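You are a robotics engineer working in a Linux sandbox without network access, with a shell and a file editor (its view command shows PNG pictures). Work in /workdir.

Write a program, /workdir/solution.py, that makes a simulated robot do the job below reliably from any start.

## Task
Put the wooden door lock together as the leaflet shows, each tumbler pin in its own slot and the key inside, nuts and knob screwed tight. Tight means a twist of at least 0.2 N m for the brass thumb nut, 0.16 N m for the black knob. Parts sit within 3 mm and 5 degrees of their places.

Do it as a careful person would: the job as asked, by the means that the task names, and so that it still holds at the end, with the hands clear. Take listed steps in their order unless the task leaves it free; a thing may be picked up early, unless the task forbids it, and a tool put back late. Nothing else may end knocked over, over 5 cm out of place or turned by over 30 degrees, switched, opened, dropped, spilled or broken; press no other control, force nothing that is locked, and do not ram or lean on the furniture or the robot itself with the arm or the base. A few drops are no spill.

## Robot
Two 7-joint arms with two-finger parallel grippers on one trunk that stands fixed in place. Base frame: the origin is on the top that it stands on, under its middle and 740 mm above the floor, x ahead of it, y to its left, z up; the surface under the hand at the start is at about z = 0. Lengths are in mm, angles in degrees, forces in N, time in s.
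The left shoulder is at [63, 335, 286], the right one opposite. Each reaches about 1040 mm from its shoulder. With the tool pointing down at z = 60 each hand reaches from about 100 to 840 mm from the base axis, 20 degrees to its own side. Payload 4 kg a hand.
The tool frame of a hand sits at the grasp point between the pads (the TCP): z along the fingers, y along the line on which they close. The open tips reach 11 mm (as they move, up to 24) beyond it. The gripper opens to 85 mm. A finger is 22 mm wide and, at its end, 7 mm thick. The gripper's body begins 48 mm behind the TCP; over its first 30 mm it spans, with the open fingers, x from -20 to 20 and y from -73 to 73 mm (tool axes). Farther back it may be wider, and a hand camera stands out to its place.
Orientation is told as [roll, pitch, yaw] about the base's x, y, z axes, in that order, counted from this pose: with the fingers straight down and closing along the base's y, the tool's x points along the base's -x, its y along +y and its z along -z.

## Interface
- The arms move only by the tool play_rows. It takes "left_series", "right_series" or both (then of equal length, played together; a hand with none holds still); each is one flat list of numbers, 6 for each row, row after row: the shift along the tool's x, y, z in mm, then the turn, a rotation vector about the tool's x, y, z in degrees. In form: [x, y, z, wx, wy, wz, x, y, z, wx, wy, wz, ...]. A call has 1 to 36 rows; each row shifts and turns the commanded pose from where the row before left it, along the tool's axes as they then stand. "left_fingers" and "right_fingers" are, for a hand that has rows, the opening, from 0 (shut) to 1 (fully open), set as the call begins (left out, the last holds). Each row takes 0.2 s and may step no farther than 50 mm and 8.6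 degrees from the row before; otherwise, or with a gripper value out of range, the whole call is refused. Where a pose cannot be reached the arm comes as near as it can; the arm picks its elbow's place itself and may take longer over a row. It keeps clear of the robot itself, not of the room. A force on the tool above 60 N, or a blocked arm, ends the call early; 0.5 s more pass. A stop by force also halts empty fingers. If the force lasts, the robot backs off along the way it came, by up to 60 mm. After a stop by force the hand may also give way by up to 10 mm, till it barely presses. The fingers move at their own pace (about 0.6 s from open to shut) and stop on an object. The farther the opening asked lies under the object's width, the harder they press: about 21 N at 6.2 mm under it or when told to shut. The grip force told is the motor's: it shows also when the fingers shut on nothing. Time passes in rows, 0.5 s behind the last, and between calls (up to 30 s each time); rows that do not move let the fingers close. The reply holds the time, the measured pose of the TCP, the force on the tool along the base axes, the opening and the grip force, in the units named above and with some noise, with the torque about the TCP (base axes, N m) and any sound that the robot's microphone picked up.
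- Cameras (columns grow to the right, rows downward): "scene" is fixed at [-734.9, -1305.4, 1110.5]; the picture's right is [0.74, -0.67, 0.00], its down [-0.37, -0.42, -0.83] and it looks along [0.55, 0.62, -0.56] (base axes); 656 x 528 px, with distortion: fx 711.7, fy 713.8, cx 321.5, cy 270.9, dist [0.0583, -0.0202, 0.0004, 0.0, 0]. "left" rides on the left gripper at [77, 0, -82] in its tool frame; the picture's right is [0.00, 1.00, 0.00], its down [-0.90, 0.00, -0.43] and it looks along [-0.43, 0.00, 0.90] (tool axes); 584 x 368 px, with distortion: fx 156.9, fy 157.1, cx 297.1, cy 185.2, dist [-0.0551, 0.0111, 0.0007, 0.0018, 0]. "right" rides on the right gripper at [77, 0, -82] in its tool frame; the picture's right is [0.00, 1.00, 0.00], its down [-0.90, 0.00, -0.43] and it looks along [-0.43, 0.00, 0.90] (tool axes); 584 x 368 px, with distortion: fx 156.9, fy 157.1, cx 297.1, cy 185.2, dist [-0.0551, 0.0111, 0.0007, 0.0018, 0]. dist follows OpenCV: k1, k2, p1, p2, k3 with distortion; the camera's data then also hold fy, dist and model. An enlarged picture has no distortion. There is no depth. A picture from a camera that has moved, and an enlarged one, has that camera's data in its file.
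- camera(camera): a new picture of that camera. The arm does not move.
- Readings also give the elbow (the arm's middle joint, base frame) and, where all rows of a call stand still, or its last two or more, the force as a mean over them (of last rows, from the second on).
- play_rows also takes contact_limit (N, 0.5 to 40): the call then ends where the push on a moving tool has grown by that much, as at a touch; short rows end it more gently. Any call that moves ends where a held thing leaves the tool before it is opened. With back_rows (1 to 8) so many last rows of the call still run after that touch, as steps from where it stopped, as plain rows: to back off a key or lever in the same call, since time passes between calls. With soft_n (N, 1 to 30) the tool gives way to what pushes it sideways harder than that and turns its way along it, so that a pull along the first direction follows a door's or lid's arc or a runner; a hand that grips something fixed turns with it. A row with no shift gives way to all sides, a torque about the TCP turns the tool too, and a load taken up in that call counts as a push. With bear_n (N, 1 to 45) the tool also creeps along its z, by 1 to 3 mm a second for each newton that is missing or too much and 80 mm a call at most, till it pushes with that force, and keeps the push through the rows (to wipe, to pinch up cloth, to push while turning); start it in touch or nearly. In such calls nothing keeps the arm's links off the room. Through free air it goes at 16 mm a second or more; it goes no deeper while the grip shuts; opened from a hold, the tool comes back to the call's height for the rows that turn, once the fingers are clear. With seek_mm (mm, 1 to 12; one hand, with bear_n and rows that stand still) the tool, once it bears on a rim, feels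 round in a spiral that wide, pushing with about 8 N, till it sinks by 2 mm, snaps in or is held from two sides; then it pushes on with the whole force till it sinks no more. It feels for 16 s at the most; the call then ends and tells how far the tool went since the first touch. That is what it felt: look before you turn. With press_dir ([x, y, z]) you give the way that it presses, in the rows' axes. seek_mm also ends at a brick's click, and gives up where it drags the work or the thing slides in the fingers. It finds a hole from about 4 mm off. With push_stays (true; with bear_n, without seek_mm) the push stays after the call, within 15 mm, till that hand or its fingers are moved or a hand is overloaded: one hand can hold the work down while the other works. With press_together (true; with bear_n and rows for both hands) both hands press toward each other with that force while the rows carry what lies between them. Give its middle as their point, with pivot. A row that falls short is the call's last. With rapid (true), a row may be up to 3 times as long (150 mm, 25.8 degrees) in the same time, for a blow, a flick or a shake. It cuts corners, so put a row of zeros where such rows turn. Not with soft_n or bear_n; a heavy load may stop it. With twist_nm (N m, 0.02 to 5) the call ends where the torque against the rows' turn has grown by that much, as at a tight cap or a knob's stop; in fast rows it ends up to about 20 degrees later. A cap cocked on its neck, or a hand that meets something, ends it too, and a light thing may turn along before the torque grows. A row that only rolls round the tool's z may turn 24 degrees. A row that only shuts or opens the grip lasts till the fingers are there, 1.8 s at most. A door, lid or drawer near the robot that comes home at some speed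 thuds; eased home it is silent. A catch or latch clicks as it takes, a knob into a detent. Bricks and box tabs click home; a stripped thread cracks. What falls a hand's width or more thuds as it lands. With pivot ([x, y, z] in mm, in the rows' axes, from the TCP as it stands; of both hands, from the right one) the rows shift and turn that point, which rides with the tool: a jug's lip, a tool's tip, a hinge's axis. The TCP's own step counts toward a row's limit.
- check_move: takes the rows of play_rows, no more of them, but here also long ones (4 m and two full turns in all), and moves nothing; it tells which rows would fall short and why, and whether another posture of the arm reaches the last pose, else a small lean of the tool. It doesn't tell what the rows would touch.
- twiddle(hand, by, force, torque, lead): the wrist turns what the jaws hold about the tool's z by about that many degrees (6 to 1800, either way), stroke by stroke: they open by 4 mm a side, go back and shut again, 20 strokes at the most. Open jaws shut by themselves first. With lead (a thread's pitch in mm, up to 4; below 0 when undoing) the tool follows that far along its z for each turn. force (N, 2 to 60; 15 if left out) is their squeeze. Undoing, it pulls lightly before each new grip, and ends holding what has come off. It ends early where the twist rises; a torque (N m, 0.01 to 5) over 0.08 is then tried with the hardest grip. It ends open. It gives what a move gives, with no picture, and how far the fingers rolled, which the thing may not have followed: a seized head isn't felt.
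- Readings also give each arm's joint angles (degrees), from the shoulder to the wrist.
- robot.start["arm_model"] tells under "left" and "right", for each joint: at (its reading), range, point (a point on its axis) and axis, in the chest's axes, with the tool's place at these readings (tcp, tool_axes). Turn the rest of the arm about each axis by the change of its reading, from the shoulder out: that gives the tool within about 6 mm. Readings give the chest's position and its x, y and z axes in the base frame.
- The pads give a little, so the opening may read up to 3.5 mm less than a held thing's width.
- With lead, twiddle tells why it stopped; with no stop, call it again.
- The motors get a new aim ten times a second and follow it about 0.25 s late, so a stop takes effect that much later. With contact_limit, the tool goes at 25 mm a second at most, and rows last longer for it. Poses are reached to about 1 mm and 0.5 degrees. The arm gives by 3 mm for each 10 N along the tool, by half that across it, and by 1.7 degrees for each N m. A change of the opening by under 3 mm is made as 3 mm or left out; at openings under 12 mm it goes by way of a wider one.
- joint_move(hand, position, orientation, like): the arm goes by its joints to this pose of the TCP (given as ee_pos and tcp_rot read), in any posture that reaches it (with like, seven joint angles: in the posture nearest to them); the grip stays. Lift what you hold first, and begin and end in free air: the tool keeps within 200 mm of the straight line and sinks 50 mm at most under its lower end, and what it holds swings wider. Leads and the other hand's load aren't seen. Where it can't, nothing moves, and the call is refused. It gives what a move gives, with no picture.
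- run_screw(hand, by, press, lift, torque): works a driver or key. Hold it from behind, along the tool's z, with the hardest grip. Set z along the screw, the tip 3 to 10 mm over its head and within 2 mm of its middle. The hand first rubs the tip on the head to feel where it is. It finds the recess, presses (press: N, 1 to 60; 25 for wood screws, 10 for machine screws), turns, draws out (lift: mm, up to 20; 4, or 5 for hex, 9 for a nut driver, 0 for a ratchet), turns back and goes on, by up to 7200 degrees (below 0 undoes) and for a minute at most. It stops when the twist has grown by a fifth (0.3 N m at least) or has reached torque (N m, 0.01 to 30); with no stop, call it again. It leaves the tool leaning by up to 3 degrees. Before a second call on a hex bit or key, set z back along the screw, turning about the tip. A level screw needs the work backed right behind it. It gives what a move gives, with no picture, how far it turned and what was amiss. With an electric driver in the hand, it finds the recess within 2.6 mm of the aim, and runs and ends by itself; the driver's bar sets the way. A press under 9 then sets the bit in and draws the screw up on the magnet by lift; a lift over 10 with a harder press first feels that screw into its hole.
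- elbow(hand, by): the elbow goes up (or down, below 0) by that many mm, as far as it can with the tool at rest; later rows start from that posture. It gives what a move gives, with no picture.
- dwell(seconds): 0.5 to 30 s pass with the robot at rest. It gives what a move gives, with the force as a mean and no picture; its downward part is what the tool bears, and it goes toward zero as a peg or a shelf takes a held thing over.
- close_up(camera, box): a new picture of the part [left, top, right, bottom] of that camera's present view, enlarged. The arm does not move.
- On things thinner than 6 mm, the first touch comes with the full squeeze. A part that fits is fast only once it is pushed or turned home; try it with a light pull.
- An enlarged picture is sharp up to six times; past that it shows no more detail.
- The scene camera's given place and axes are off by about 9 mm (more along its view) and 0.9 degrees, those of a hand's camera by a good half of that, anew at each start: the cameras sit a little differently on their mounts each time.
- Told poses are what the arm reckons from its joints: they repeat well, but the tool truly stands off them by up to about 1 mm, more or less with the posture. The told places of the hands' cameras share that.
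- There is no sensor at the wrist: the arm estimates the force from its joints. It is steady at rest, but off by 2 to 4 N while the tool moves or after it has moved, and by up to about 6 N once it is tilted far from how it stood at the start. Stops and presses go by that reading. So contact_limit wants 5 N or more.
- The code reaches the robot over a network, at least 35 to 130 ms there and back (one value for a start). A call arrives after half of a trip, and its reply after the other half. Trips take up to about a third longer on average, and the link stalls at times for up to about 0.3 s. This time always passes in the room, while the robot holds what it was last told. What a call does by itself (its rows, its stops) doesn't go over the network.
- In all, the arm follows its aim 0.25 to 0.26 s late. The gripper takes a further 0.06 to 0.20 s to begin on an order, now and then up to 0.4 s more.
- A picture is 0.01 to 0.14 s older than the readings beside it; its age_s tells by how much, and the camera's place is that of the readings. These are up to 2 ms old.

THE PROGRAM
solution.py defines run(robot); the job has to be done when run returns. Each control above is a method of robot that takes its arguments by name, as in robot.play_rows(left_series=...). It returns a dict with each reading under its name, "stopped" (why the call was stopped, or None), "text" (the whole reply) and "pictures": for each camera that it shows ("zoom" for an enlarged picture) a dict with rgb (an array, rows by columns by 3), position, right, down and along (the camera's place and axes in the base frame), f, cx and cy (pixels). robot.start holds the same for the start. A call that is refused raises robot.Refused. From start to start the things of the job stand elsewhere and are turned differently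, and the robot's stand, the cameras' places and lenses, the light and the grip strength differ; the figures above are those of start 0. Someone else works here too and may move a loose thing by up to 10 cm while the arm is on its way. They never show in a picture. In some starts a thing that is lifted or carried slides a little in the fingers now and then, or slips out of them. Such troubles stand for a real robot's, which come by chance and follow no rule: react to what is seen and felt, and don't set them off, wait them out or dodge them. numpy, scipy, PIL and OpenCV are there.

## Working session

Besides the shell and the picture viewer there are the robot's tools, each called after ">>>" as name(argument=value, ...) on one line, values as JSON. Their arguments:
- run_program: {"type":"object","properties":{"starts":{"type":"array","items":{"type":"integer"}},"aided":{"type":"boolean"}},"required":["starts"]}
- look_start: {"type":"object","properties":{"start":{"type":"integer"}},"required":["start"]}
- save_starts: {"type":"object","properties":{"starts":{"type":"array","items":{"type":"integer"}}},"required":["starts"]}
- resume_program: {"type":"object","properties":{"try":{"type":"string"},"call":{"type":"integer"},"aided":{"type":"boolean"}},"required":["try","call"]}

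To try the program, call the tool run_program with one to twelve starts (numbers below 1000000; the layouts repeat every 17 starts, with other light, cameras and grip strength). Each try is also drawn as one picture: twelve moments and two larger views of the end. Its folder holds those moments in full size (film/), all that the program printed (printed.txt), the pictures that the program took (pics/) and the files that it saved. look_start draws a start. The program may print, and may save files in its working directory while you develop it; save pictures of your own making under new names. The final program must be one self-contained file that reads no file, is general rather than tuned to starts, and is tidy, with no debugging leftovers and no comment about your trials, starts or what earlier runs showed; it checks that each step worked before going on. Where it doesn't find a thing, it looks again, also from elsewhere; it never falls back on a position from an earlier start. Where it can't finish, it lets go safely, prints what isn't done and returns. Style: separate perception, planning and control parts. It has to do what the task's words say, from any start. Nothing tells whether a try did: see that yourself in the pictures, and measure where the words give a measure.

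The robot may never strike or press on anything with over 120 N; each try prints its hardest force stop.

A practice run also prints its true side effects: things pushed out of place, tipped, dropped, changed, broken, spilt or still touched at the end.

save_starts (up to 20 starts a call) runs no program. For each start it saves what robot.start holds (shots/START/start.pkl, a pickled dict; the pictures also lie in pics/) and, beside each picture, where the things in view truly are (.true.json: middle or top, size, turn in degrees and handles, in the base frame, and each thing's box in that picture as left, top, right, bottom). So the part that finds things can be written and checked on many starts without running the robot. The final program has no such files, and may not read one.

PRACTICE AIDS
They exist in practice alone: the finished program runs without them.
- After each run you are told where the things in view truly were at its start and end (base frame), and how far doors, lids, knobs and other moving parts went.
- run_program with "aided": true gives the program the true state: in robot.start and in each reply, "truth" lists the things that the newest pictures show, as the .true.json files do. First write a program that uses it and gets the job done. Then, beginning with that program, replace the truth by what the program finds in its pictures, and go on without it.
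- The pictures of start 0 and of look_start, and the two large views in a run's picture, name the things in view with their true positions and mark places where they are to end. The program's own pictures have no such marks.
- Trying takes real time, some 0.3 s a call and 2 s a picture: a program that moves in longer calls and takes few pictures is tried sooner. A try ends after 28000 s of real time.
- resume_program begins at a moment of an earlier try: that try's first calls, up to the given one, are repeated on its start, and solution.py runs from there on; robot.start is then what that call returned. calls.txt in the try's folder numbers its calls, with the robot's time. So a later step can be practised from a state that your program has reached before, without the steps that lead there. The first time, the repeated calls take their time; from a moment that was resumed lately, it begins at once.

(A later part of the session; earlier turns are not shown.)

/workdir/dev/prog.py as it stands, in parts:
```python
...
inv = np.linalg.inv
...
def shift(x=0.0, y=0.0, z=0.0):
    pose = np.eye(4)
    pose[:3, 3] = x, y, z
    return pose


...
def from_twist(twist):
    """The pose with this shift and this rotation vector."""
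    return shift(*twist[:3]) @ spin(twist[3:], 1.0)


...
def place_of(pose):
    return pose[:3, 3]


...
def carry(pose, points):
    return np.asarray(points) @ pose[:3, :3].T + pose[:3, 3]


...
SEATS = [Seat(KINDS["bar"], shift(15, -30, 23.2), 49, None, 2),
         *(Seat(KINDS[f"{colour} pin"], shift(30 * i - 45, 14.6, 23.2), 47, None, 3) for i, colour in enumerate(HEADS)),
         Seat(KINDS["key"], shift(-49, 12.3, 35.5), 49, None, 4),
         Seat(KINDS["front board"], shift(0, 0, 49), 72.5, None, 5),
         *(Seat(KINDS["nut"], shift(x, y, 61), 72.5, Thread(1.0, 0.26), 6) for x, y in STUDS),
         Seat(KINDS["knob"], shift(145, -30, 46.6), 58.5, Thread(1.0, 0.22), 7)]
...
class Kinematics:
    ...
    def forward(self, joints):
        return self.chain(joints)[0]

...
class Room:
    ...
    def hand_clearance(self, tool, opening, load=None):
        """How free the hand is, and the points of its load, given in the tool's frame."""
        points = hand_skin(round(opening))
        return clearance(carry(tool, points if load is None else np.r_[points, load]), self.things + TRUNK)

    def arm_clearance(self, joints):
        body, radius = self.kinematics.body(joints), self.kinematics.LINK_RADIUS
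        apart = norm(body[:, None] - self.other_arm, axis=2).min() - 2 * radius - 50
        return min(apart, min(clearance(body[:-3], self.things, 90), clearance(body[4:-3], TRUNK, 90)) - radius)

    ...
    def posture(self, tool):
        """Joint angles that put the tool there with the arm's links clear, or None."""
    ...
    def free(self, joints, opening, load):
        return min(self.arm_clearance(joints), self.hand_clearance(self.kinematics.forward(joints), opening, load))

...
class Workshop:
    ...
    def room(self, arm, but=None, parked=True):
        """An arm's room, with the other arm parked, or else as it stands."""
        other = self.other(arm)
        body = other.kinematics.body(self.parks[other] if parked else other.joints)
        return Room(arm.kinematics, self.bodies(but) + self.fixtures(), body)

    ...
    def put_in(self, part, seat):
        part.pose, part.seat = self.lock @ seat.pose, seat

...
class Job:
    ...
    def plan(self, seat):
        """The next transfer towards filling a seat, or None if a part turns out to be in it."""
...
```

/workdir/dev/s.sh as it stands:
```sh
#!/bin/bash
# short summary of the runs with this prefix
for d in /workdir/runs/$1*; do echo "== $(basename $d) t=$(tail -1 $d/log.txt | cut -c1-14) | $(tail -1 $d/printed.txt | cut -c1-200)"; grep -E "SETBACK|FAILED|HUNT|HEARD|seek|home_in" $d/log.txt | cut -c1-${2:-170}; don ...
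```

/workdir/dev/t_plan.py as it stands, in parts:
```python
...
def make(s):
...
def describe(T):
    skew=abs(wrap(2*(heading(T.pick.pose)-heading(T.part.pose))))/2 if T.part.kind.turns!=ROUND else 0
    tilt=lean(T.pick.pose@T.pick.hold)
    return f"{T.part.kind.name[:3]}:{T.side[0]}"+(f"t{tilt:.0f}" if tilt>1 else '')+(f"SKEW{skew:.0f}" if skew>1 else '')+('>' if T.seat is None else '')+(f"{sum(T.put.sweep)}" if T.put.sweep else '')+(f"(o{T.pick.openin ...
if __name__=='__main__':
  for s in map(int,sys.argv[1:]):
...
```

>>> run_program(starts=[34,35,36,38,44,46])

```text
start 34: the program ran to its end; ended at 1331 s after 743 calls; force stops 0; side effects: none; picture: runs/017_start34/film.png
truly, at the start (base frame, mm): notched sliding bar middle [447.0, 275.0, 18.0], turned 3.0 degrees; red tumbler pin middle [469.0, 53.0, 12.0], turned -162.0 degrees; cream tumbler pin middle [180.0, 76.0, 12.0], turned 168.0 degrees; black tumbler pin middle [366.0, 193.0, 12.0], turned 105.0 degrees; yellow tumbler pin middle [500.0, -41.0, 12.0], turned -51.0 degrees; toothed wooden key middle [295.0, -24.0, 6.0], turned 4.0 degrees; lock front board middle [216.0, -513.0, 15.0], turned -59.0 degrees; brass thumb nut middle [489.0, -383.0, 7.0], turned -28.0 degrees; brass thumb nut middle [498.0, -466.0, 7.0], turned -67.0 degrees; brass thumb nut middle [498.0, -239.0, 7.0], turned -20.0 degrees; brass thumb nut middle [185.0, -256.0, 7.0], turned 135.0 degrees; black knob middle [207.0, 239.0, 16.0], turned 56.0 degrees; lock leaflet middle [678.0, -223.0, 133.0], turned -89.0 degrees; cover bead middle [345.0, -731.0, 6.0], turned 0.0 degrees
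truly, at the end (base frame, mm): notched sliding bar middle [315.0, -253.0, 42.0], turned -90.0 degrees; red tumbler pin middle [360.0, -195.0, 36.0], turned -90.0 degrees; black tumbler pin middle [360.0, -255.0, 36.0], turned -90.0 degrees; yellow tumbler pin middle [361.0, -285.0, 36.0], turned -90.0 degrees; toothed wooden key middle [357.0, -192.0, 42.0], turned -90.0 degrees; lock front board middle [345.0, -240.0, 64.0], turned 90.0 degrees; brass thumb nut middle [286.0, -328.0, 69.0], turned -38.0 degrees; brass thumb nut middle [404.0, -328.0, 69.0], turned -69.0 degrees; brass thumb nut middle [404.0, -152.0, 69.0], turned -9.0 degrees; brass thumb nut middle [286.0, -152.0, 69.0], turned 130.0 degrees; black knob middle [315.0, -383.0, 64.0], turned -34.0 degrees
Trying again: the right arm finds no clear way.
Trying again: the right arm finds no clear way.
Trying again: the right arm finds no clear way.
The lock is together.

start 35: the program ran to its end; ended at 565 s after 371 calls; force stops 0; side effects: none; picture: runs/017_start35/film.png
truly, at the start (base frame, mm): notched sliding bar middle [162.0, 78.0, 18.0], turned 94.0 degrees; red tumbler pin middle [263.0, 105.0, 12.0], turned -95.0 degrees; cream tumbler pin middle [80.0, -24.0, 12.0], turned -169.0 degrees; black tumbler pin middle [444.0, 145.0, 12.0], turned 14.0 degrees; yellow tumbler pin middle [249.0, 154.0, 12.0], turned -114.0 degrees; toothed wooden key middle [359.0, 53.0, 6.0], turned -90.0 degrees; lock front board middle [933.0, -73.0, 15.0], turned 115.0 degrees; brass thumb nut middle [677.0, 152.0, 7.0], turned -80.0 degrees; brass thumb nut middle [527.0, 135.0, 7.0], turned -27.0 degrees; brass thumb nut middle [728.0, -200.0, 7.0], turned -138.0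 degrees; brass thumb nut middle [782.0, -106.0, 7.0], turned 98.0 degrees; black knob middle [72.0, 122.0, 16.0], turned -59.0 degrees; lock leaflet middle [481.0, 313.0, 133.0], turned 1.0 degrees
truly, at the end (base frame, mm): notched sliding bar middle [605.0, -35.0, 42.0], turned 0.0 degrees; red tumbler pin middle [545.0, 10.0, 36.0], turned 0.0 degrees; cream tumbler pin middle [88.0, -28.0, 12.0], turned -167.0 degrees; black tumbler pin middle [444.0, 145.0, 12.0], turned 14.0 degrees; yellow tumbler pin middle [249.0, 154.0, 12.0], turned -114.0 degrees; toothed wooden key middle [359.0, 53.0, 6.0], turned -90.0 degrees; lock front board middle [933.0, -73.0, 15.0], turned 115.0 degrees; brass thumb nut middle [677.0, 152.0, 7.0], turned -80.0 degrees; brass thumb nut middle [527.0, 135.0, 7.0], turned -27.0 degrees; brass thumb nut middle [728.0, -200.0, 7.0], turned -138.0 degrees; brass thumb nut middle [782.0, -106.0, 7.0], turned 98.0 degrees; black knob middle [72.0, 122.0, 16.0], turned -59.0 degrees; lock leaflet middle [481.0, 313.0, 133.0], turned 1.0 degrees
Trying again: the left arm finds no clear way.
Trying again: the left arm finds no clear way.
Trying again: the left arm finds no clear way.
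Trying again: the left arm finds no clear way.
Trying again: the left arm finds no clear way.
Trying again: the left arm finds no clear way.
Trying again: the left arm finds no clear way.
Trying again: the left arm finds no clear way.
Trying again: the left arm finds no clear way.
Trying again: the left arm finds no clear way.
Trying again: the left arm finds no clear way.
Trying again: the left arm finds no clear way.
Trying again: the left arm finds no clear way.
Trying again: the left arm finds no clear way.
Given up: the cream pin won't go in its place. Not in place: cream pin, black pin, yellow pin, key, front board, nut, nut, nut, nut, knob.

start 36: the program ran to its end; ended at 1339 s after 742 calls; force stops 0; side effects: none; picture: runs/017_start36/film.png
truly, at the start (base frame, mm): notched sliding bar middle [314.0, 310.0, 18.0], turned 9.0 degrees; red tumbler pin middle [149.0, 159.0, 12.0], turned -31.0 degrees; cream tumbler pin middle [620.0, 153.0, 12.0], turned -77.0 degrees; black tumbler pin middle [488.0, 154.0, 12.0], turned 78.0 degrees; yellow tumbler pin middle [490.0, 404.0, 12.0], turned 32.0 degrees; toothed wooden key middle [274.0, 70.0, 6.0], turned -4.0 degrees; lock front board middle [336.0, -428.0, 15.0], turned -82.0 degrees; brass thumb nut middle [470.0, 41.0, 7.0], turned -116.0 degrees; brass thumb nut middle [520.0, -258.0, 7.0], turned -102.0 degrees; brass thumb nut middle [492.0, -34.0, 7.0], turned 32.0 degrees; brass thumb nut middle [557.0, -438.0, 7.0], turned 117.0 degrees; black knob middle [420.0, 209.0, 16.0], turned 146.0 degrees; lock leaflet middle [659.0, -113.0, 133.0], turned -90.0 degrees
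truly, at the end (base frame, mm): notched sliding bar middle [315.0, -155.0, 42.0], turned -90.0 degrees; cream tumbler pin middle [359.0, -125.0, 36.0], turned -90.0 degrees; black tumbler pin middle [360.0, -155.0, 36.0], turned -90.0 degrees; yellow tumbler pin middle [359.0, -185.0, 36.0], turned -90.0 degrees; toothed wooden key middle [357.0, -91.0, 42.0], turned -90.0 degrees; lock front board middle [345.0, -140.0, 64.0], turned 90.0 degrees; brass thumb nut middle [404.0, -52.0, 69.0], turned -137.0 degrees; brass thumb nut middle [286.0, -52.0, 69.0], turned -132.0 degrees; brass thumb nut middle [286.0, -228.0, 69.0], turned -26.0 degrees; brass thumb nut middle [404.0, -228.0, 69.0], turned 124.0 degrees; black knob middle [315.0, -285.0, 64.0], turned 105.0 degrees
Trying again: the black pin has been moved.
The lock is together.

start 38: the program ran to its end; ended at 206 s after 101 calls; force stops 0; side effects: none; picture: runs/017_start38/film.png
truly, at the start (base frame, mm): notched sliding bar middle [166.0, 153.0, 18.0], turned 77.0 degrees; red tumbler pin middle [-10.0, -91.0, 12.0], turned 52.0 degrees; cream tumbler pin middle [-108.0, -76.0, 12.0], turned -16.0 degrees; black tumbler pin middle [308.0, 168.0, 12.0], turned 101.0 degrees; yellow tumbler pin middle [247.0, -208.0, 12.0], turned 42.0 degrees; toothed wooden key middle [269.0, -26.0, 6.0], turned 92.0 degrees; lock front board middle [800.0, -50.0, 15.0], turned -125.0 degrees; brass thumb nut middle [449.0, 138.0, 7.0], turned 86.0 degrees; brass thumb nut middle [346.0, 112.0, 7.0], turned 141.0 degrees; brass thumb nut middle [790.0, 133.0, 7.0], turned 99.0 degrees; brass thumb nut middle [508.0, 165.0, 7.0], turned 54.0 degrees; black knob middle [134.0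, -112.0, 16.0], turned -133.0 degrees; lock leaflet middle [478.0, 331.0, 133.0], turned 0.0 degrees
truly, at the end (base frame, mm): notched sliding bar middle [504.0, -35.0, 42.0], turned 0.0 degrees; red tumbler pin middle [-12.0, -91.0, 12.0], turned 52.0 degrees; cream tumbler pin middle [-108.0, -76.0, 12.0], turned -16.0 degrees; black tumbler pin middle [308.0, 168.0, 12.0], turned 101.0 degrees; yellow tumbler pin middle [247.0, -208.0, 12.0], turned 42.0 degrees; toothed wooden key middle [269.0, -26.0, 6.0], turned 92.0 degrees; lock front board middle [800.0, -50.0, 15.0], turned -125.0 degrees; brass thumb nut middle [449.0, 138.0, 7.0], turned 86.0 degrees; brass thumb nut middle [346.0, 112.0, 7.0], turned 141.0 degrees; brass thumb nut middle [790.0, 133.0, 7.0], turned 99.0 degrees; brass thumb nut middle [508.0, 165.0, 7.0], turned 54.0 degrees; black knob middle [134.0, -112.0, 16.0], turned -133.0 degrees; lock leaflet middle [478.0, 331.0, 133.0], turned 0.0 degrees
Trying again: the left arm finds no clear way.
Given up: the left arm finds no clear way. Not in place: red pin, cream pin, black pin, yellow pin, key, front board, nut, nut, nut, nut, knob.

start 44: the program ran to its end; ended at 1117 s after 671 calls; force stops 0; side effects: none; picture: runs/017_start44/film.png
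truly, at the start (base frame, mm): notched sliding bar middle [484.0, 288.0, 18.0], turned -5.0 degrees; red tumbler pin middle [155.0, 214.0, 12.0], turned 167.0 degrees; cream tumbler pin middle [518.0, 450.0, 12.0], turned 124.0 degrees; black tumbler pin middle [192.0, 333.0, 12.0], turned -108.0 degrees; yellow tumbler pin middle [336.0, 410.0, 12.0], turned -156.0 degrees; toothed wooden key middle [302.0, 97.0, 6.0], turned 16.0 degrees; lock front board middle [237.0, -427.0, 15.0], turned -103.0 degrees; brass thumb nut middle [498.0, -124.0, 7.0], turned 142.0 degrees; brass thumb nut middle [507.0, -279.0, 7.0], turned 156.0 degrees; brass thumb nut middle [428.0, -457.0, 7.0], turned -42.0 degrees; brass thumb nut middle [642.0, -410.0, 7.0], turned -123.0 degrees; black knob middle [482.0, 51.0, 16.0], turned 31.0 degrees; lock leaflet middle [654.0, -131.0, 133.0], turned -86.0 degrees
truly, at the end (base frame, mm): notched sliding bar middle [315.0, -154.0, 42.0], turned -90.0 degrees; cream tumbler pin middle [360.0, -125.0, 36.0], turned -90.0 degrees; yellow tumbler pin middle [360.0, -185.0, 36.0], turned -90.0 degrees; toothed wooden key middle [357.0, -92.0, 42.0], turned -90.0 degrees; lock front board middle [344.0, -141.0, 64.0], turned -90.0 degrees; brass thumb nut middle [404.0, -52.0, 69.0], turned 134.0 degrees; brass thumb nut middle [404.0, -228.0, 69.0], turned 153.0 degrees; brass thumb nut middle [286.0, -228.0, 69.0], turned 0.0 degrees; brass thumb nut middle [642.0, -410.0, 7.0], turned -121.0 degrees; black knob middle [482.0, 51.0, 16.0], turned 31.0 degrees
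Trying again: the left arm was stopped: stopped (left hand): the held thing left the tool; the commanded pose is now the measured one.
Trying again: the red pin has been moved.
Trying again: the right arm finds no clear way.
Trying again: the right arm finds no clear way.
Trying again: the right arm finds no clear way.
Trying again: the right arm finds no clear way.
Trying again: the right arm finds no clear way.
Trying again: the right arm finds no clear way.
Trying again: the right arm finds no clear way.
Trying again: the right arm finds no clear way.
Trying again: the right arm finds no clear way.
Trying again: the right arm finds no clear way.
Trying again: the right arm finds no clear way.
Trying again: the right arm finds no clear way.
Trying again: the right arm finds no clear way.
Trying again: the right arm finds no clear way.
Given up: the nut won't go in its place. Not in place: nut, knob.

start 46: the program ran to its end; ended at 1374 s after 777 calls; force stops 0; side effects: none; picture: runs/017_start46/film.png
truly, at the start (base frame, mm): notched sliding bar middle [418.0, 392.0, 18.0], turned -166.0 degrees; red tumbler pin middle [408.0, 205.0, 12.0], turned -101.0 degrees; cream tumbler pin middle [218.0, 13.0, 12.0], turned -49.0 degrees; black tumbler pin middle [208.0, 250.0, 12.0], turned -28.0 degrees; yellow tumbler pin middle [470.0, -58.0, 12.0], turned -4.0 degrees; toothed wooden key middle [385.0, 99.0, 6.0], turned -4.0 degrees; lock front board middle [279.0, -448.0, 15.0], turned -69.0 degrees; brass thumb nut middle [534.0, -24.0, 7.0], turned 7.0 degrees; brass thumb nut middle [528.0, -138.0, 7.0], turned -69.0 degrees; brass thumb nut middle [516.0, -318.0, 7.0], turned -25.0 degrees; brass thumb nut middle [159.0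, -228.0, 7.0], turned -78.0 degrees; black knob middle [610.0, 221.0, 16.0], turned -106.0 degrees; lock leaflet middle [679.0, -141.0, 133.0], turned -91.0 degrees
truly, at the end (base frame, mm): notched sliding bar middle [315.0, -154.0, 42.0], turned -90.0 degrees; red tumbler pin middle [360.0, -95.0, 36.0], turned -90.0 degrees; cream tumbler pin middle [360.0, -125.0, 36.0], turned -90.0 degrees; black tumbler pin middle [359.0, -155.0, 36.0], turned -90.0 degrees; yellow tumbler pin middle [360.0, -185.0, 36.0], turned -91.0 degrees; toothed wooden key middle [358.0, -91.0, 42.0], turned -90.0 degrees; lock front board middle [346.0, -141.0, 64.0], turned 90.0 degrees; brass thumb nut middle [286.0, -228.0, 69.0], turned -34.0 degrees; brass thumb nut middle [404.0, -52.0, 69.0], turned -84.0 degrees; brass thumb nut middle [404.0, -228.0, 69.0], turned -23.0 degrees; brass thumb nut middle [286.0, -52.0, 69.0], turned -76.0 degrees; black knob middle [315.0, -284.0, 64.0], turned -151.0 degrees; louvre slat middle [320.0, -760.0, 30.0], turned 76.0 degrees
Trying again: the left arm was stopped: stopped in row 5 (left hand): the held thing left the tool; the commanded pose is now the measured one.
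Trying again: the right arm was stopped: stopped (right hand): the held thing left the tool; the commanded pose is now the measured one.
The lock is together.
```

```bash
cd /workdir; for s in 34 36 46; do dev/s.sh 017_start$s 200; done; for s in 35 38 44; do dev/s.sh 017_start$s 200 | head -9; done
```

```text
== 017_start34 t= 1326.2 #742 k | The lock is together.
  410.0 #270   home_in [0.38 0.35 1.74 | 0.20 -0.10 0.00]
  445.2 #286   home_in [-0.02 -0.25 1.54 | -0.10 -0.10 -0.00]
  475.6 #302   home_in [1.97 -0.02 0.46 | 0.40 0.10 -0.50]
  481.6 #308   home_in [0.19 0.01 -1.44 | -0.10 0.10 -0.00]
  533.9 #345   home_in [0.58 -1.83 -0.07 | 0.12 -0.20 0.08]
  546.9 #351   home_in [-0.20 -1.40 -0.59 | -0.19 -0.10 0.04]
  573.2 #362   home_in [-0.01 -1.76 -0.87 | -0.10 -0.00 0.00]
  599.2 #373   home_in [0.71 -1.94 -1.98 | 0.30 -0.30 0.45]
  612.8 #379   home_in [-0.42 -2.13 0.44 | -0.17 0.50 0.14]
  638.1 #390   home_in [0.09 -1.96 -0.93 | 0.45 0.00 0.25]
  651.7 #396   home_in [0.32 -1.34 -0.54 | 0.04 -0.30 0.20]
  678.1 #407   home_in [-0.25 -2.25 -1.78 | -0.31 -0.30 -0.06]
  691.9 #413   home_in [0.34 -1.42 0.38 | 0.12 0.20 0.10]
  706.9 #424   home_in [1.36 0.10 -0.20 | -0.00 -0.00 -0.00]
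  742.9 #449   home_in [1.40 -0.29 -0.42 | 0.10 0.00 0.20]
  837.7 #505   home_in [0.03 -0.42 2.13 | 0.20 -0.10 -0.00]
  932.1 #563   seek stopped in row 2 (left hand): it sank and bears again, or is held from two sides; the commanded pose is now the measured one [-0.80 0.61 -5.10 | 0.00 0.00 0.00] [-0.3, -1.6, 2.9] [
  972.0 #577   home_in [1.30 1.41 -2.00 | 0.07 0.20 0.16]
 1042.7 #603   home_in [0.41 0.79 -1.70 | 0.25 -0.10 0.26]
 1061.5 #609   home_in [1.07 1.29 -0.50 | -0.22 0.10 0.10]
 1137.7 #639 SETBACK the right arm finds no clear way [109.60 -603.50 395.10 | -177.25 31.25 0.15] 36.0
 1145.4 #645 HUNT knob [206.65 239.04 -0.64 | -0.06 0.06 0.06] 0.94
 1152.2 #646 SETBACK the right arm finds no clear way [109.60 -603.60 410.40 | -177.25 31.25 0.15] 85.0
 1159.4 #652 HUNT knob [206.86 239.04 -0.67 | -0.08 -0.01 -0.07] 0.96
 1166.1 #653 SETBACK the right arm finds no clear way [109.60 -603.80 425.10 | -177.25 31.25 0.15] 85.0
 1179.5 #660 HUNT knob [207.06 238.69 -0.57 | -0.07 -0.01 -0.13] 1.0
 1229.8 #692   home_in [0.16 1.03 0.93 | -0.20 -0.10 -0.00]
 1288.6 #718   home_in [0.15 -0.25 1.39 | 0.10 -0.10 -0.00]
== 017_start36 t= 1334.8 #741 k | The lock is together.
  276.1 #144 SETBACK the black pin has been moved [464.60 159.10 39.90 | -178.98 19.13 0.00] 33.9
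  320.0 #169 HUNT black pin [466.74 101.55 9.69 | 67.77 -63.02 72.02] 0.49
  391.2 #193 HUNT black pin [468.62 83.16 -0.02 | -0.12 0.15 92.01] 0.74
  666.8 #372   home_in [-0.30 -0.13 1.85 | 0.10 -0.10 -0.00]
  778.7 #434   home_in [-0.74 0.26 1.38 | -0.30 -0.10 -0.00]
  829.6 #455   home_in [0.83 -0.07 1.51 | 0.10 0.20 0.10]
  862.1 #471   home_in [0.80 -0.02 -1.34 | -0.10 -0.30 -0.00]
  946.7 #522   home_in [-0.25 0.24 1.38 | -0.00 0.10 0.00]
  977.8 #538   home_in [0.07 -0.47 1.38 | 0.00 -0.10 0.00]
 1105.7 #616   home_in [-0.20 -0.10 1.49 | -0.30 0.10 0.00]
 1149.2 #637   home_in [0.43 0.27 1.40 | 0.30 -0.20 0.50]
 1208.1 #680   home_in [0.07 0.46 -2.80 | 0.20 0.10 -0.19]
 1260.2 #701   home_in [-0.63 -0.04 1.33 | -0.00 0.10 0.40]
 1310.2 #722   home_in [-0.03 0.16 1.56 | -0.30 -0.10 -0.10]
== 017_start46 t= 1369.5 #775 k | The lock is together.
  163.4 #71 SETBACK the left arm was stopped: stopped in row 5 (left hand): the held thing left the tool; the commanded pose is now the measured one [433.00 199.10 104.70 | 179.01 -16.76 0.13] 0.0
  169.5 #78 HUNT red pin [392.46 158.98 5.65 | -96.67 -46.43 -96.63] 1.0
  447.2 #287 SETBACK the right arm was stopped: stopped (right hand): the held thing left the tool; the commanded pose is now the measured one [423.80 -60.00 114.10 | 167.42 65.44 0.32] 0.0
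  452.8 #294 HUNT nut [504.63 -133.87 0.13 | -0.04 -0.03 0.02] 0.97
  563.1 #345   home_in [0.18 -0.28 1.47 | 0.20 0.10 -0.20]
  676.1 #412   home_in [1.09 0.53 0.72 | 0.30 -0.10 -0.00]
  711.0 #428   home_in [-0.93 -0.06 1.02 | -0.20 0.30 -0.00]
  797.7 #474   home_in [1.28 0.14 -0.50 | 0.10 0.20 0.00]
  878.1 #520   home_in [0.62 -0.12 1.40 | -0.20 -0.10 0.00]
  966.0 #571   home_in [1.28 0.19 0.43 | 0.20 -0.00 -0.00]
 1022.0 #607   home_in [1.53 0.11 0.03 | 0.01 -0.00 -0.06]
 1083.1 #633   home_in [0.99 1.03 -0.31 | -0.19 0.00 -0.04]
 1138.0 #649   home_in [0.52 1.22 -0.47 | -0.21 -0.10 0.04]
 1229.9 #701   home_in [-1.22 -0.85 0.46 | 0.00 -0.20 0.34]
== 017_start35 t=  558.1 #370 F | Given up: the cream pin won't go in its place. Not in place: cream pin, black pin, yellow pin, key, front board, nut, nut, nut, nut, knob.
  190.0 #100 SETBACK the left arm finds no clear way [86.90 -58.50 107.50 | -132.47 109.41 13.71] 14.1
  203.9 #110 HUNT cream pin [81.62 -24.60 -0.13 | 0.00 0.00 -168.48] 1.0
  217.3 #120 SETBACK the left arm finds no clear way [88.60 -59.60 106.90 | -133.04 108.87 14.08] 14.1
  231.2 #130 HUNT cream pin [82.37 -24.88 -0.04 | -0.06 -0.01 -168.43] 1.0
  244.7 #140 SETBACK the left arm finds no clear way [89.20 -60.30 107.20 | -133.02 108.68 14.10] 14.1
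  258.3 #150 HUNT cream pin [82.88 -25.11 -0.07 | -0.01 -0.03 -168.57] 1.0
  271.7 #160 SETBACK the left arm finds no clear way [89.30 -59.70 106.90 | -132.90 109.13 14.16] 14.1
  285.4 #170 HUNT cream pin [83.62 -25.43 -0.10 | -0.06 -0.02 -168.53] 1.0
== 017_start38 t=  201.4 #97 FA | Given up: the left arm finds no clear way. Not in place: red pin, cream pin, black pin, yellow pin, key, front board, nut, nut, nut, nut, knob.
  116.0 #43 HUNT black pin [307.07 168.19 -0.74 | 0.05 0.17 100.50] 0.82
  171.4 #78 SETBACK the left arm finds no clear way [-17.20 -83.90 103.30 | -41.71 -119.47 -21.52] 14.0
  183.3 #85 HUNT red pin 0.0 0.0
  201.4 #97 FAILED the left arm finds no clear way
== 017_start44 t= 1111.3 #670 F | Given up: the nut won't go in its place. Not in place: nut, knob.
  130.8 #44 HUNT key [300.88 96.66 0.28 | -0.05 -0.05 16.57] 0.74
  141.6 #52 HUNT black pin [141.57 -474.50 21.14 | 22.56 175.19 22.84] 0.24
  147.2 #54 HUNT black pin 0.0 0.0
  168.4 #65   HEARD heard: thud
  168.4 #65 SETBACK the left arm was stopped: stopped (left hand): the held thing left the tool; the commanded pose is now the measured one [419.70 294.60 211.10 | -179.74 8.16 -0.79] 0.0
  173.9 #72 HUNT bar [432.26 294.69 -0.32 | 0.14 0.08 -7.10] 0.88
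  218.8 #104 SETBACK the red pin has been moved [150.20 185.60 39.70 | 140.38 112.67 -0.00] 34.3
  223.2 #107 HUNT red pin 0.0 0.0
```

```bash
cd /workdir/runs; sed -n 94,102p 017_start35/calls.txt | cut -c1-260; grep -n "" 017_start35/log.txt | sed -n '/PLAN cream/,+9p' | head -12 | cut -c1-200; echo; sed -n 72,80p 017_start38/calls.txt | cut -c1-260; tail -32 017_start38/log.txt | grep -v kept | cut -c1-200
```

```text
94 183.9 s close_up
95 184.8 s play_rows
96 187.2 s play_rows
97 187.2 s close_up
98 188.4 s play_rows
99 190.0 s play_rows
100 190.0 s close_up
101 191.0 s play_rows
102 192.1 s play_rows
74:  173.3 #90 PLAN cream pin left  tilt 12.0 12.0 13.57 34 18 None
75:  183.8 #94 resting cream pin [1.21 -0.43 0.25 | -0.04 0.26 -0.18] 0.99
76:  183.8 #94 kept 020_resting
77:  187.2 #97 below cream pin [0.27 -0.04 -0.11 | -0.19 0.05 -0.02] 1.0
78:  187.2 #97 kept 021_resting
79:  188.4 #98 gripped 14.1 27.0
80:  190.0 #100 held cream pin [-0.31 0.23 -0.08 | 0.01 -0.04 0.03] 0.94 14.1
81:  190.0 #100 kept 022_held
82:  190.0 #100 SETBACK the left arm finds no clear way [86.90 -58.50 107.50 | -132.47 109.41 13.71] 14.1
83:  196.8 #104   play left stopped in row 15 (left hand): the force on the tool changed by as much as was asked; the commanded pose now lies on the row's line, as far along as the tool got [1.3, -0.6
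88:  203.9 #110 PLAN cream pin left  tilt 12.0 12.0 12.66 34 18 None
89:  211.2 #114 resting cream pin [0.27 0.19 0.19 | 0.04 0.18 -0.04] 0.99

72 165.2 s close_up
73 166.2 s play_rows
74 168.6 s play_rows
75 168.7 s close_up
76 169.9 s play_rows
77 171.4 s play_rows
78 171.5 s close_up
79 173.0 s play_rows
80 174.2 s play_rows
  127.9 #50 gripped 30.1 22.6
  129.5 #52 held bar [-0.14 -0.08 0.24 | -0.02 -0.27 -0.07] 0.84 30.1
  133.5 #55 held bar [0.05 -0.06 0.09 | -0.03 -0.08 -0.06] 0.78 30.1
  133.5 #56 lockfit [-0.23 -0.18 -0.06 | -0.08 -0.01 -0.00] 0.95
  133.5 #56 off [-0.24 -0.04 68.33 | 0.02 0.15 0.06]
  135.4 #58 held bar [-0.08 -0.20 0.04 | -0.02 -0.08 0.05] 0.73 30.1
  135.4 #59 lockfit [-0.45 0.04 -0.25 | -0.00 0.01 -0.03] 0.94
  135.4 #59 off [-0.44 -0.05 29.85 | -0.07 0.21 0.13]
  141.5 #62   play right stopped in row 6 (right hand): the force on the tool changed by as much as was asked; the commanded pose now lies on the row's line, as far along as the tool got [0.8, 0.0, 1.
  141.5 #62 down True [-0.29 0.35 1.18 | -0.07 0.31 0.13] [0.8, 0.0, 1.3]
  141.5 #63 held bar [0.02 -0.01 0.03 | -0.03 -0.01 0.09] 0.77 30.1
  141.5 #63 seated [-0.28 0.38 1.15 | -0.09 0.31 0.04]
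  146.8 #68 CHECK bar [-0.35 0.17 0.37 | 0.02 0.00 -0.06] 0.74
  146.8 #68 PLAN red pin left  tilt 55.0 55.0 37.43 28 24 None
  165.1 #72 resting red pin [2.07 -1.32 -0.23 | -0.02 0.06 0.01] 0.84
  168.6 #75 below red pin [-0.52 0.16 -0.17 | -0.04 0.11 -0.26] 1.0
  169.9 #76 gripped 14.0 22.4
  171.4 #78 held red pin [1.14 -0.12 0.20 | -0.02 -5.88 0.03] 0.98 14.0
  171.4 #78 SETBACK the left arm finds no clear way [-17.20 -83.90 103.30 | -41.71 -119.47 -21.52] 14.0
  179.0 #82   play left stopped in row 15 (left hand): the force on the tool changed by as much as was asked; the commanded pose now lies on the row's line, as far along as the tool got [1.7, -1.8, 3.
  183.3 #85 HUNT red pin 0.0 0.0
  201.4 #97 FAILED the left arm finds no clear way
```

```bash
cd /workdir/runs; grep -E "PLAN|SETBACK|HUNT" 017_start44/log.txt | sed -n 8,40p | cut -c1-180; echo; grep -E "PLAN|SETBACK" 017_start34/log.txt | tail -9 | cut -c1-180; sed -n 634,641p 017_start34/calls.txt | cut -c1-250
```

```text
  201.9 #97 PLAN red pin right  tilt 0.0 0.01 10.09 34 20 None
  218.8 #104 SETBACK the red pin has been moved [150.20 185.60 39.70 | 140.38 112.67 -0.00] 34.3
  223.2 #107 HUNT red pin 0.0 0.0
  263.8 #125 HUNT red pin [242.75 239.48 -0.57 | -0.25 0.11 175.80] 0.83
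  278.6 #131 HUNT black pin [266.13 92.42 21.15 | 103.13 135.27 17.63] 0.3
  284.5 #134 HUNT black pin [190.84 332.74 -0.20 | 0.19 0.29 -108.14] 0.82
  284.5 #134 PLAN red pin left  tilt 25.0 25.01 10.37 34 20 None
  314.7 #159 PLAN cream pin left  tilt 0.0 0.01 7.71 34 18 None
  347.8 #184 PLAN black pin left relay tilt 25.0 25.0 15.12 34 24 None
  378.7 #202 PLAN black pin left  tilt 0.0 0.01 7.9 34 18 None
  411.0 #226 PLAN yellow pin left  tilt 0.0 0.01 11.08 34 18 None
  444.2 #257 PLAN key left  tilt 0.0 0.01 4.88 54 44 None
  481.8 #294 PLAN front board left  tilt 25.0 25.0 9.66 46 36 None
  509.1 #319 PLAN nut left  tilt 0.0 0.01 18.35 45.5 35.5 [120, 120]
  661.4 #400 PLAN nut right  tilt 0.0 0.01 21.05 45.5 35.5 [120, 120]
  822.7 #487 PLAN nut right  tilt 0.0 0.01 18.37 45.5 35.5 [120, 120]
  971.0 #571 PLAN nut right  tilt 0.0 0.01 21.82 45.5 35.5 [120, 120]
  989.4 #581 SETBACK the right arm finds no clear way [638.40 -410.60 91.20 | -127.23 127.23 -0.11] 25.2
 1007.1 #592 HUNT nut [639.11 -410.40 0.01 | -0.01 0.05 0.01] 0.88
 1007.1 #592 PLAN nut right  tilt 0.0 0.01 20.9 45.5 35.5 [120, 120]
 1007.1 #592 SETBACK the right arm finds no clear way [610.70 -408.90 193.90 | 179.90 0.16 -0.16] 85.0
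 1015.4 #598 HUNT nut [639.39 -410.72 0.01 | -0.01 0.04 0.02] 0.82
 1015.4 #598 PLAN nut right  tilt 0.0 0.01 20.9 45.5 35.5 [120, 120]
 1015.4 #598 SETBACK the right arm finds no clear way [610.20 -409.80 193.70 | 179.90 0.16 -0.16] 85.0
 1023.5 #604 HUNT nut [639.57 -410.48 -0.02 | -0.00 0.05 0.03] 0.88
 1023.5 #604 PLAN nut right  tilt 0.0 0.01 20.9 45.5 35.5 [120, 120]
 1023.5 #604 SETBACK the right arm finds no clear way [610.00 -409.50 193.60 | 179.90 0.16 -0.16] 85.0
 1031.6 #610 HUNT nut [639.40 -410.45 0.03 | -0.01 0.05 0.05] 0.86
 1031.6 #610 PLAN nut right  tilt 0.0 0.01 20.9 45.5 35.5 [120, 120]
 1031.6 #610 SETBACK the right arm finds no clear way [610.30 -409.60 193.50 | 179.90 0.16 -0.16] 85.0
 1039.6 #616 HUNT nut [639.33 -410.48 0.00 | -0.01 0.05 0.08] 0.85
 1039.6 #616 PLAN nut right  tilt 0.0 0.01 20.9 45.5 35.5 [120, 120]
 1039.6 #616 SETBACK the right arm finds no clear way [610.00 -408.90 193.60 | 179.90 0.16 -0.16] 85.0

  751.1 #458 PLAN nut right  tilt 0.0 0.01 17.96 45.5 35.5 [120, 120]
  900.7 #544 PLAN nut left  tilt 12.0 12.0 21.48 45.5 35.5 [120, 120]
 1131.7 #638 PLAN knob right  tilt 0.0 0.01 21.71 48.0 38.0 [120, 120]
 1137.7 #639 SETBACK the right arm finds no clear way [109.60 -603.50 395.10 | -177.25 31.25 0.15] 36.0
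 1145.4 #645 PLAN knob right  tilt 0.0 0.01 21.71 48.0 38.0 [120, 120]
 1152.2 #646 SETBACK the right arm finds no clear way [109.60 -603.60 410.40 | -177.25 31.25 0.15] 85.0
 1159.4 #652 PLAN knob right  tilt 0.0 0.01 21.7 48.0 38.0 [120, 120]
 1166.1 #653 SETBACK the right arm finds no clear way [109.60 -603.80 425.10 | -177.25 31.25 0.15] 85.0
 1179.5 #660 PLAN knob right  tilt 0.0 0.01 19.39 48.0 38.0 [120, 120]
634 1128.3 s play_rows
635 1129.3 s play_rows
636 1130.7 s play_rows
637 1131.7 s play_rows
638 1131.7 s close_up
639 1137.7 s joint_move
640 1140.7 s play_rows
641 1141.6 s play_rows
```

```bash
cd /workdir/dev; cat > t_route.py <<'EOF'
from t_plan import *
def explain(room,start,goal,opening,load):
    lift, middle = room.kinematics.raised, (start + goal) / 2
    ways = [[goal]] + [[lift(middle, height), goal] for height in (50, 110)]
    for height in (60, 130, 220, 320):
        up, down = lift(start, height), lift(goal, height)
        ways += [[up, goal], [down, goal], [up, down, goal]]
    folded = np.r_[middle[0], -10, 0, 95, 0, 95, middle[6]]
    ways += [[lift(start, height), folded, lift(goal, height), goal] for height in (100, 220)]
    ends = [min(room.free(joints, opening, load), 16) - 1 for joints in (start, goal)]
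    print('start',start,'goal',goal,'ends',ends)
    for way in ways:
        path = np.concatenate([np.linspace(a, b, int(np.abs(b - a).max() / 3) + 2)[1:] for a, b in zip([start] + way, way)])
        away = [np.abs(path - end).max(1) for end in (start, goal)]
        needed = np.minimum(15, np.minimum(*(gap + 0.5 * angle for gap, angle in zip(ends, away))))
        a=np.array([room.arm_clearance(j) for j in path]); h=np.array([room.hand_clearance(room.kinematics.forward(j),opening,load) for j in path])
        i=np.argmin(np.minimum(a,h)-needed); print(len(way),f'{i}/{len(path)} arm {a[i]:.0f} hand {h[i]:.0f} need {needed[i]:.0f}',place_of(room.kinematics.forward(path[i])).round())
def upto(job,n):
    for seat in SEATS[:n]:
        p=next(p for p in job.shop.parts if p.kind is seat.kind and not p.seat); job.shop.put_in(p,seat)
if __name__=='__main__':
  for s,n in ((1,2),(4,1)):
    job=make(s); upto(job,n); T=job.plan(SEATS[n]); arm=job.shop.arms[T.side]; print(s,describe(T))
    T.part.pose=None
    explain(job.shop.room(arm),T.pick.posture,T.put.posture,T.width,carry(inv(T.pick.hold),T.part.kind.shape.skin))
EOF
python t_route.py
```

```text
1 cre:lt12(r4)
start [ 85.03  33.94   0.   101.85  -1.51  56.15  -5.06] goal [  23.12   43.12   -0.     76.72  -13.32   56.12 -106.07] ends [np.float64(1.8608484306953414), 15]
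1 29/34 arm 44 hand 12 need 15 [519.  -2. 128.]
2 2/34 arm 44 hand 5 need 6 [121. -72. 115.]
2 1/34 arm 44 hand -2 need 5 [108. -66. 118.]
2 1/37 arm 44 hand -13 need 4 [ 84. -48. 145.]
2 2/36 arm 44 hand 7 need 6 [121. -73. 112.]
3 1/39 arm 44 hand -13 need 4 [ 84. -48. 145.]
2 1/40 arm 44 hand -13 need 4 [ 84. -46. 148.]
2 1/39 arm 44 hand 3 need 5 [109. -68. 113.]
3 1/45 arm 44 hand -13 need 4 [ 84. -46. 148.]
2 0/43 arm 44 hand -14 need 3 [ 85. -53. 130.]
2 1/42 arm 44 hand -1 need 5 [108. -67. 117.]
3 0/51 arm 44 hand -14 need 3 [ 85. -53. 130.]
2 0/47 arm 44 hand -14 need 3 [ 85. -53. 130.]
2 1/45 arm 44 hand -2 need 5 [108. -65. 122.]
3 0/58 arm 44 hand -14 need 3 [ 85. -53. 130.]
4 21/43 arm -16 hand 40 need 15 [200. 135. 418.]
4 25/51 arm -16 hand 40 need 15 [200. 135. 418.]
4 red:lt55(o9)
start [ 77.96  58.97   0.    75.8  -31.77  92.4  152.85] goal [  59.7    69.95   12.78   43.83   21.19  110.96 -140.73] ends [15, 15]
1 11/98 arm 42 hand 3 need 15 [ 38. -82.  90.]
2 11/98 arm 39 hand 3 need 15 [ 38. -82. 102.]
2 11/98 arm 35 hand 2 need 15 [ 38. -81. 116.]
2 24/100 arm 44 hand 4 need 15 [ 91. -75. 130.]
2 11/100 arm 41 hand 5 need 15 [ 38. -84.  95.]
3 24/102 arm 41 hand 6 need 15 [ 92. -76. 140.]
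2 2/103 arm 8 hand 26 need 15 [-19. -75. 185.]
2 10/102 arm 37 hand 7 need 15 [ 34. -86. 100.]
3 2/107 arm 8 hand 26 need 15 [-19. -75. 185.]
2 7/106 arm 38 hand -11 need 15 [-18. -32. 322.]
2 9/105 arm 32 hand 11 need 15 [ 29. -88. 106.]
3 7/113 arm 38 hand -11 need 15 [-18. -32. 322.]
2 10/109 arm 44 hand -6 need 15 [-20. -21. 379.]
2 9/107 arm 30 hand 14 need 15 [ 30. -91. 112.]
3 10/118 arm 44 hand -6 need 15 [-20. -21. 379.]
4 52/105 arm -6 hand 40 need 15 [145. 106. 418.]
4 7/113 arm 38 hand -11 need 15 [-18. -32. 322.]
```

```bash
cd /workdir/dev; cat > t_route2.py <<'EOF'
from t_route import *
job=make(10); upto(job,10); shop=job.shop
for p in shop.parts:
    if p.kind.name=='nut': print(p.seat is not None, place_of(p.pose))
nuts=[p for p in shop.parts if p.kind.name=='nut']
[p for p in nuts if not p.seat][0].pose=shift(639.3,-410.5)
T=job.plan(SEATS[10]); arm=shop.arms[T.side]; print(describe(T))
room=shop.room(arm)
start=room.posture(from_twist([610.20,-409.80,193.70,179.90,0.16,-0.16]))
explain(room,start,T.pick.posture,85,None)
T.part.pose=None
explain(shop.room(arm),T.pick.posture,T.put.posture,T.width,carry(inv(T.pick.hold),T.part.kind.shape.skin))
job=make(0); upto(job,11); shop=job.shop
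T=job.plan(SEATS[11]); arm=shop.arms[T.side]; print(describe(T), shop.parks.values())
explain(shop.room(arm),shop.parks[arm],T.pick.posture,36,None)
EOF
python t_route2.py; grep -c . ../runs/017_start44/calls.txt; grep -i refus ../runs/017_start*/calls.txt | head -3; sed -n 572,594p ../runs/017_start44/calls.txt | tr '\n' ';'
```

```text
True [404.15 -51.8   61.  ]
True [ 285.85 -228.2    61.  ]
True [ 404.15 -228.2    61.  ]
False [ 642. -410.    0.]
nut:r240
start [-8.19 38.62  0.   72.15  0.12 69.31  8.25] goal [ -7.91  48.71  -0.    72.51  -0.    58.79 -82.09] ends [15, np.float64(10.705290550704262)]
1 16/31 arm 44 hand 4 need 15 [ 629. -409.  138.]
2 28/32 arm 44 hand 6 need 15 [ 635. -409.  110.]
2 29/32 arm 44 hand 8 need 14 [ 635. -409.  111.]
2 29/33 arm 44 hand 6 need 15 [ 636. -409.  107.]
2 31/33 arm 44 hand 11 need 12 [ 633. -408.  120.]
3 33/35 arm 44 hand 11 need 12 [ 633. -408.  120.]
2 32/36 arm 44 hand 6 need 15 [ 635. -409.  114.]
2 34/36 arm 44 hand 12 need 12 [ 634. -408.  117.]
3 39/41 arm 44 hand 12 need 12 [ 634. -408.  117.]
2 36/39 arm 44 hand 7 need 14 [ 635. -409.  112.]
2 37/39 arm 44 hand 12 need 12 [ 634. -408.  118.]
3 45/47 arm 44 hand 12 need 12 [ 634. -408.  118.]
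2 39/42 arm 44 hand 8 need 14 [ 634. -409.  118.]
2 40/42 arm 44 hand 11 need 12 [ 633. -408.  120.]
3 51/53 arm 44 hand 11 need 12 [ 633. -408.  120.]
4 39/41 arm 44 hand 12 need 12 [ 634. -408.  116.]
4 46/48 arm 44 hand 12 need 12 [ 634. -408.  118.]
start [ -7.91  48.71  -0.    72.51  -0.    58.79 -82.09] goal [ 50.92  22.78   0.   118.77  -0.    38.45  -5.92] ends [np.float64(10.705290550704262), 15]
1 2/26 arm 36 hand -30 need 15 [ 623. -340.   96.]
2 2/26 arm 44 hand -22 need 15 [ 620. -340.  109.]
2 2/26 arm 44 hand -13 need 15 [ 616. -340.  125.]
2 3/28 arm 44 hand -1 need 14 [ 616. -362.  147.]
2 2/29 arm 43 hand -24 need 15 [ 621. -340.  107.]
3 3/31 arm 44 hand 4 need 15 [ 614. -361.  154.]
2 0/31 arm 44 hand 12 need 12 [ 634. -408.  117.]
2 2/33 arm 44 hand -18 need 15 [ 618. -340.  118.]
3 0/38 arm 44 hand 12 need 12 [ 634. -408.  117.]
2 0/34 arm 44 hand 12 need 12 [ 634. -408.  118.]
2 1/37 arm 44 hand -11 need 14 [ 624. -362.  120.]
3 0/45 arm 44 hand 12 need 12 [ 634. -408.  118.]
2 0/37 arm 44 hand 11 need 12 [ 633. -408.  120.]
2 1/42 arm 44 hand -11 need 14 [ 621. -362.  129.]
3 0/53 arm 44 hand 11 need 12 [ 633. -408.  120.]
4 0/40 arm 44 hand 12 need 12 [ 634. -408.  116.]
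4 0/45 arm 44 hand 12 need 12 [ 634. -408.  118.]
kno:r240 dict_values([array([ 0., -5.,  0., 95.,  0., 90.,  0.]), array([-80.,  -5.,   0.,  95.,   0.,  90.,   0.])])
start [-80.  -5.   0.  95.   0.  90.   0.] goal [75.51 48.19  0.   71.14 -0.   60.67 -4.51] ends [15, 15]
1 49/52 arm -5 hand 40 need 15 [262. 214. 119.]
2 49/52 arm -4 hand 40 need 15 [261. 213. 123.]
2 49/52 arm -2 hand 40 need 15 [261. 212. 128.]
2 52/55 arm -4 hand 40 need 15 [261. 214. 122.]
2 48/54 arm 9 hand 40 need 15 [281. 184. 181.]
3 51/57 arm 7 hand 40 need 15 [281. 183. 184.]
2 54/57 arm -3 hand 40 need 15 [261. 213. 125.]
2 48/57 arm -13 hand 40 need 15 [271. 161. 241.]
3 53/62 arm -14 hand 40 need 15 [270. 157. 249.]
2 58/61 arm -2 hand 40 need 15 [261. 212. 129.]
2 49/59 arm 9 hand 40 need 15 [232. 135. 310.]
3 62/68 arm 11 hand 40 need 15 [192. 188. 250.]
2 62/65 arm -0 hand 40 need 15 [261. 214. 133.]
2 57/63 arm 12 hand 40 need 15 [194. 193. 240.]
3 70/76 arm 12 hand 40 need 15 [194. 193. 240.]
4 52/60 arm -8 hand 40 need 15 [270. 157. 237.]
4 62/68 arm 11 hand 40 need 15 [192. 188. 250.]
671
572 980.6 s joint_move;573 982.2 s joint_move;574 983.1 s play_rows;575 983.2 s close_up;576 984.2 s play_rows;577 986.5 s play_rows;578 986.6 s close_up;579 987.8 s play_rows;580 989.4 s play_rows;581 989.4 s close_up;582 990.2 s play_rows;583 991.4 s play_rows;584 992.3 s joint_move;585 995.9 s play_rows;586 997.5 s play_rows;587 999.6 s play_rows;588 1000.8 s play_rows;589 1001.9 s joint_move;590 1007.1 s joint_move;591 1007.2 s close_up;592 1009.4 s close_up;593 1012.6 s play_rows;594 1013.7 s play_rows;
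```

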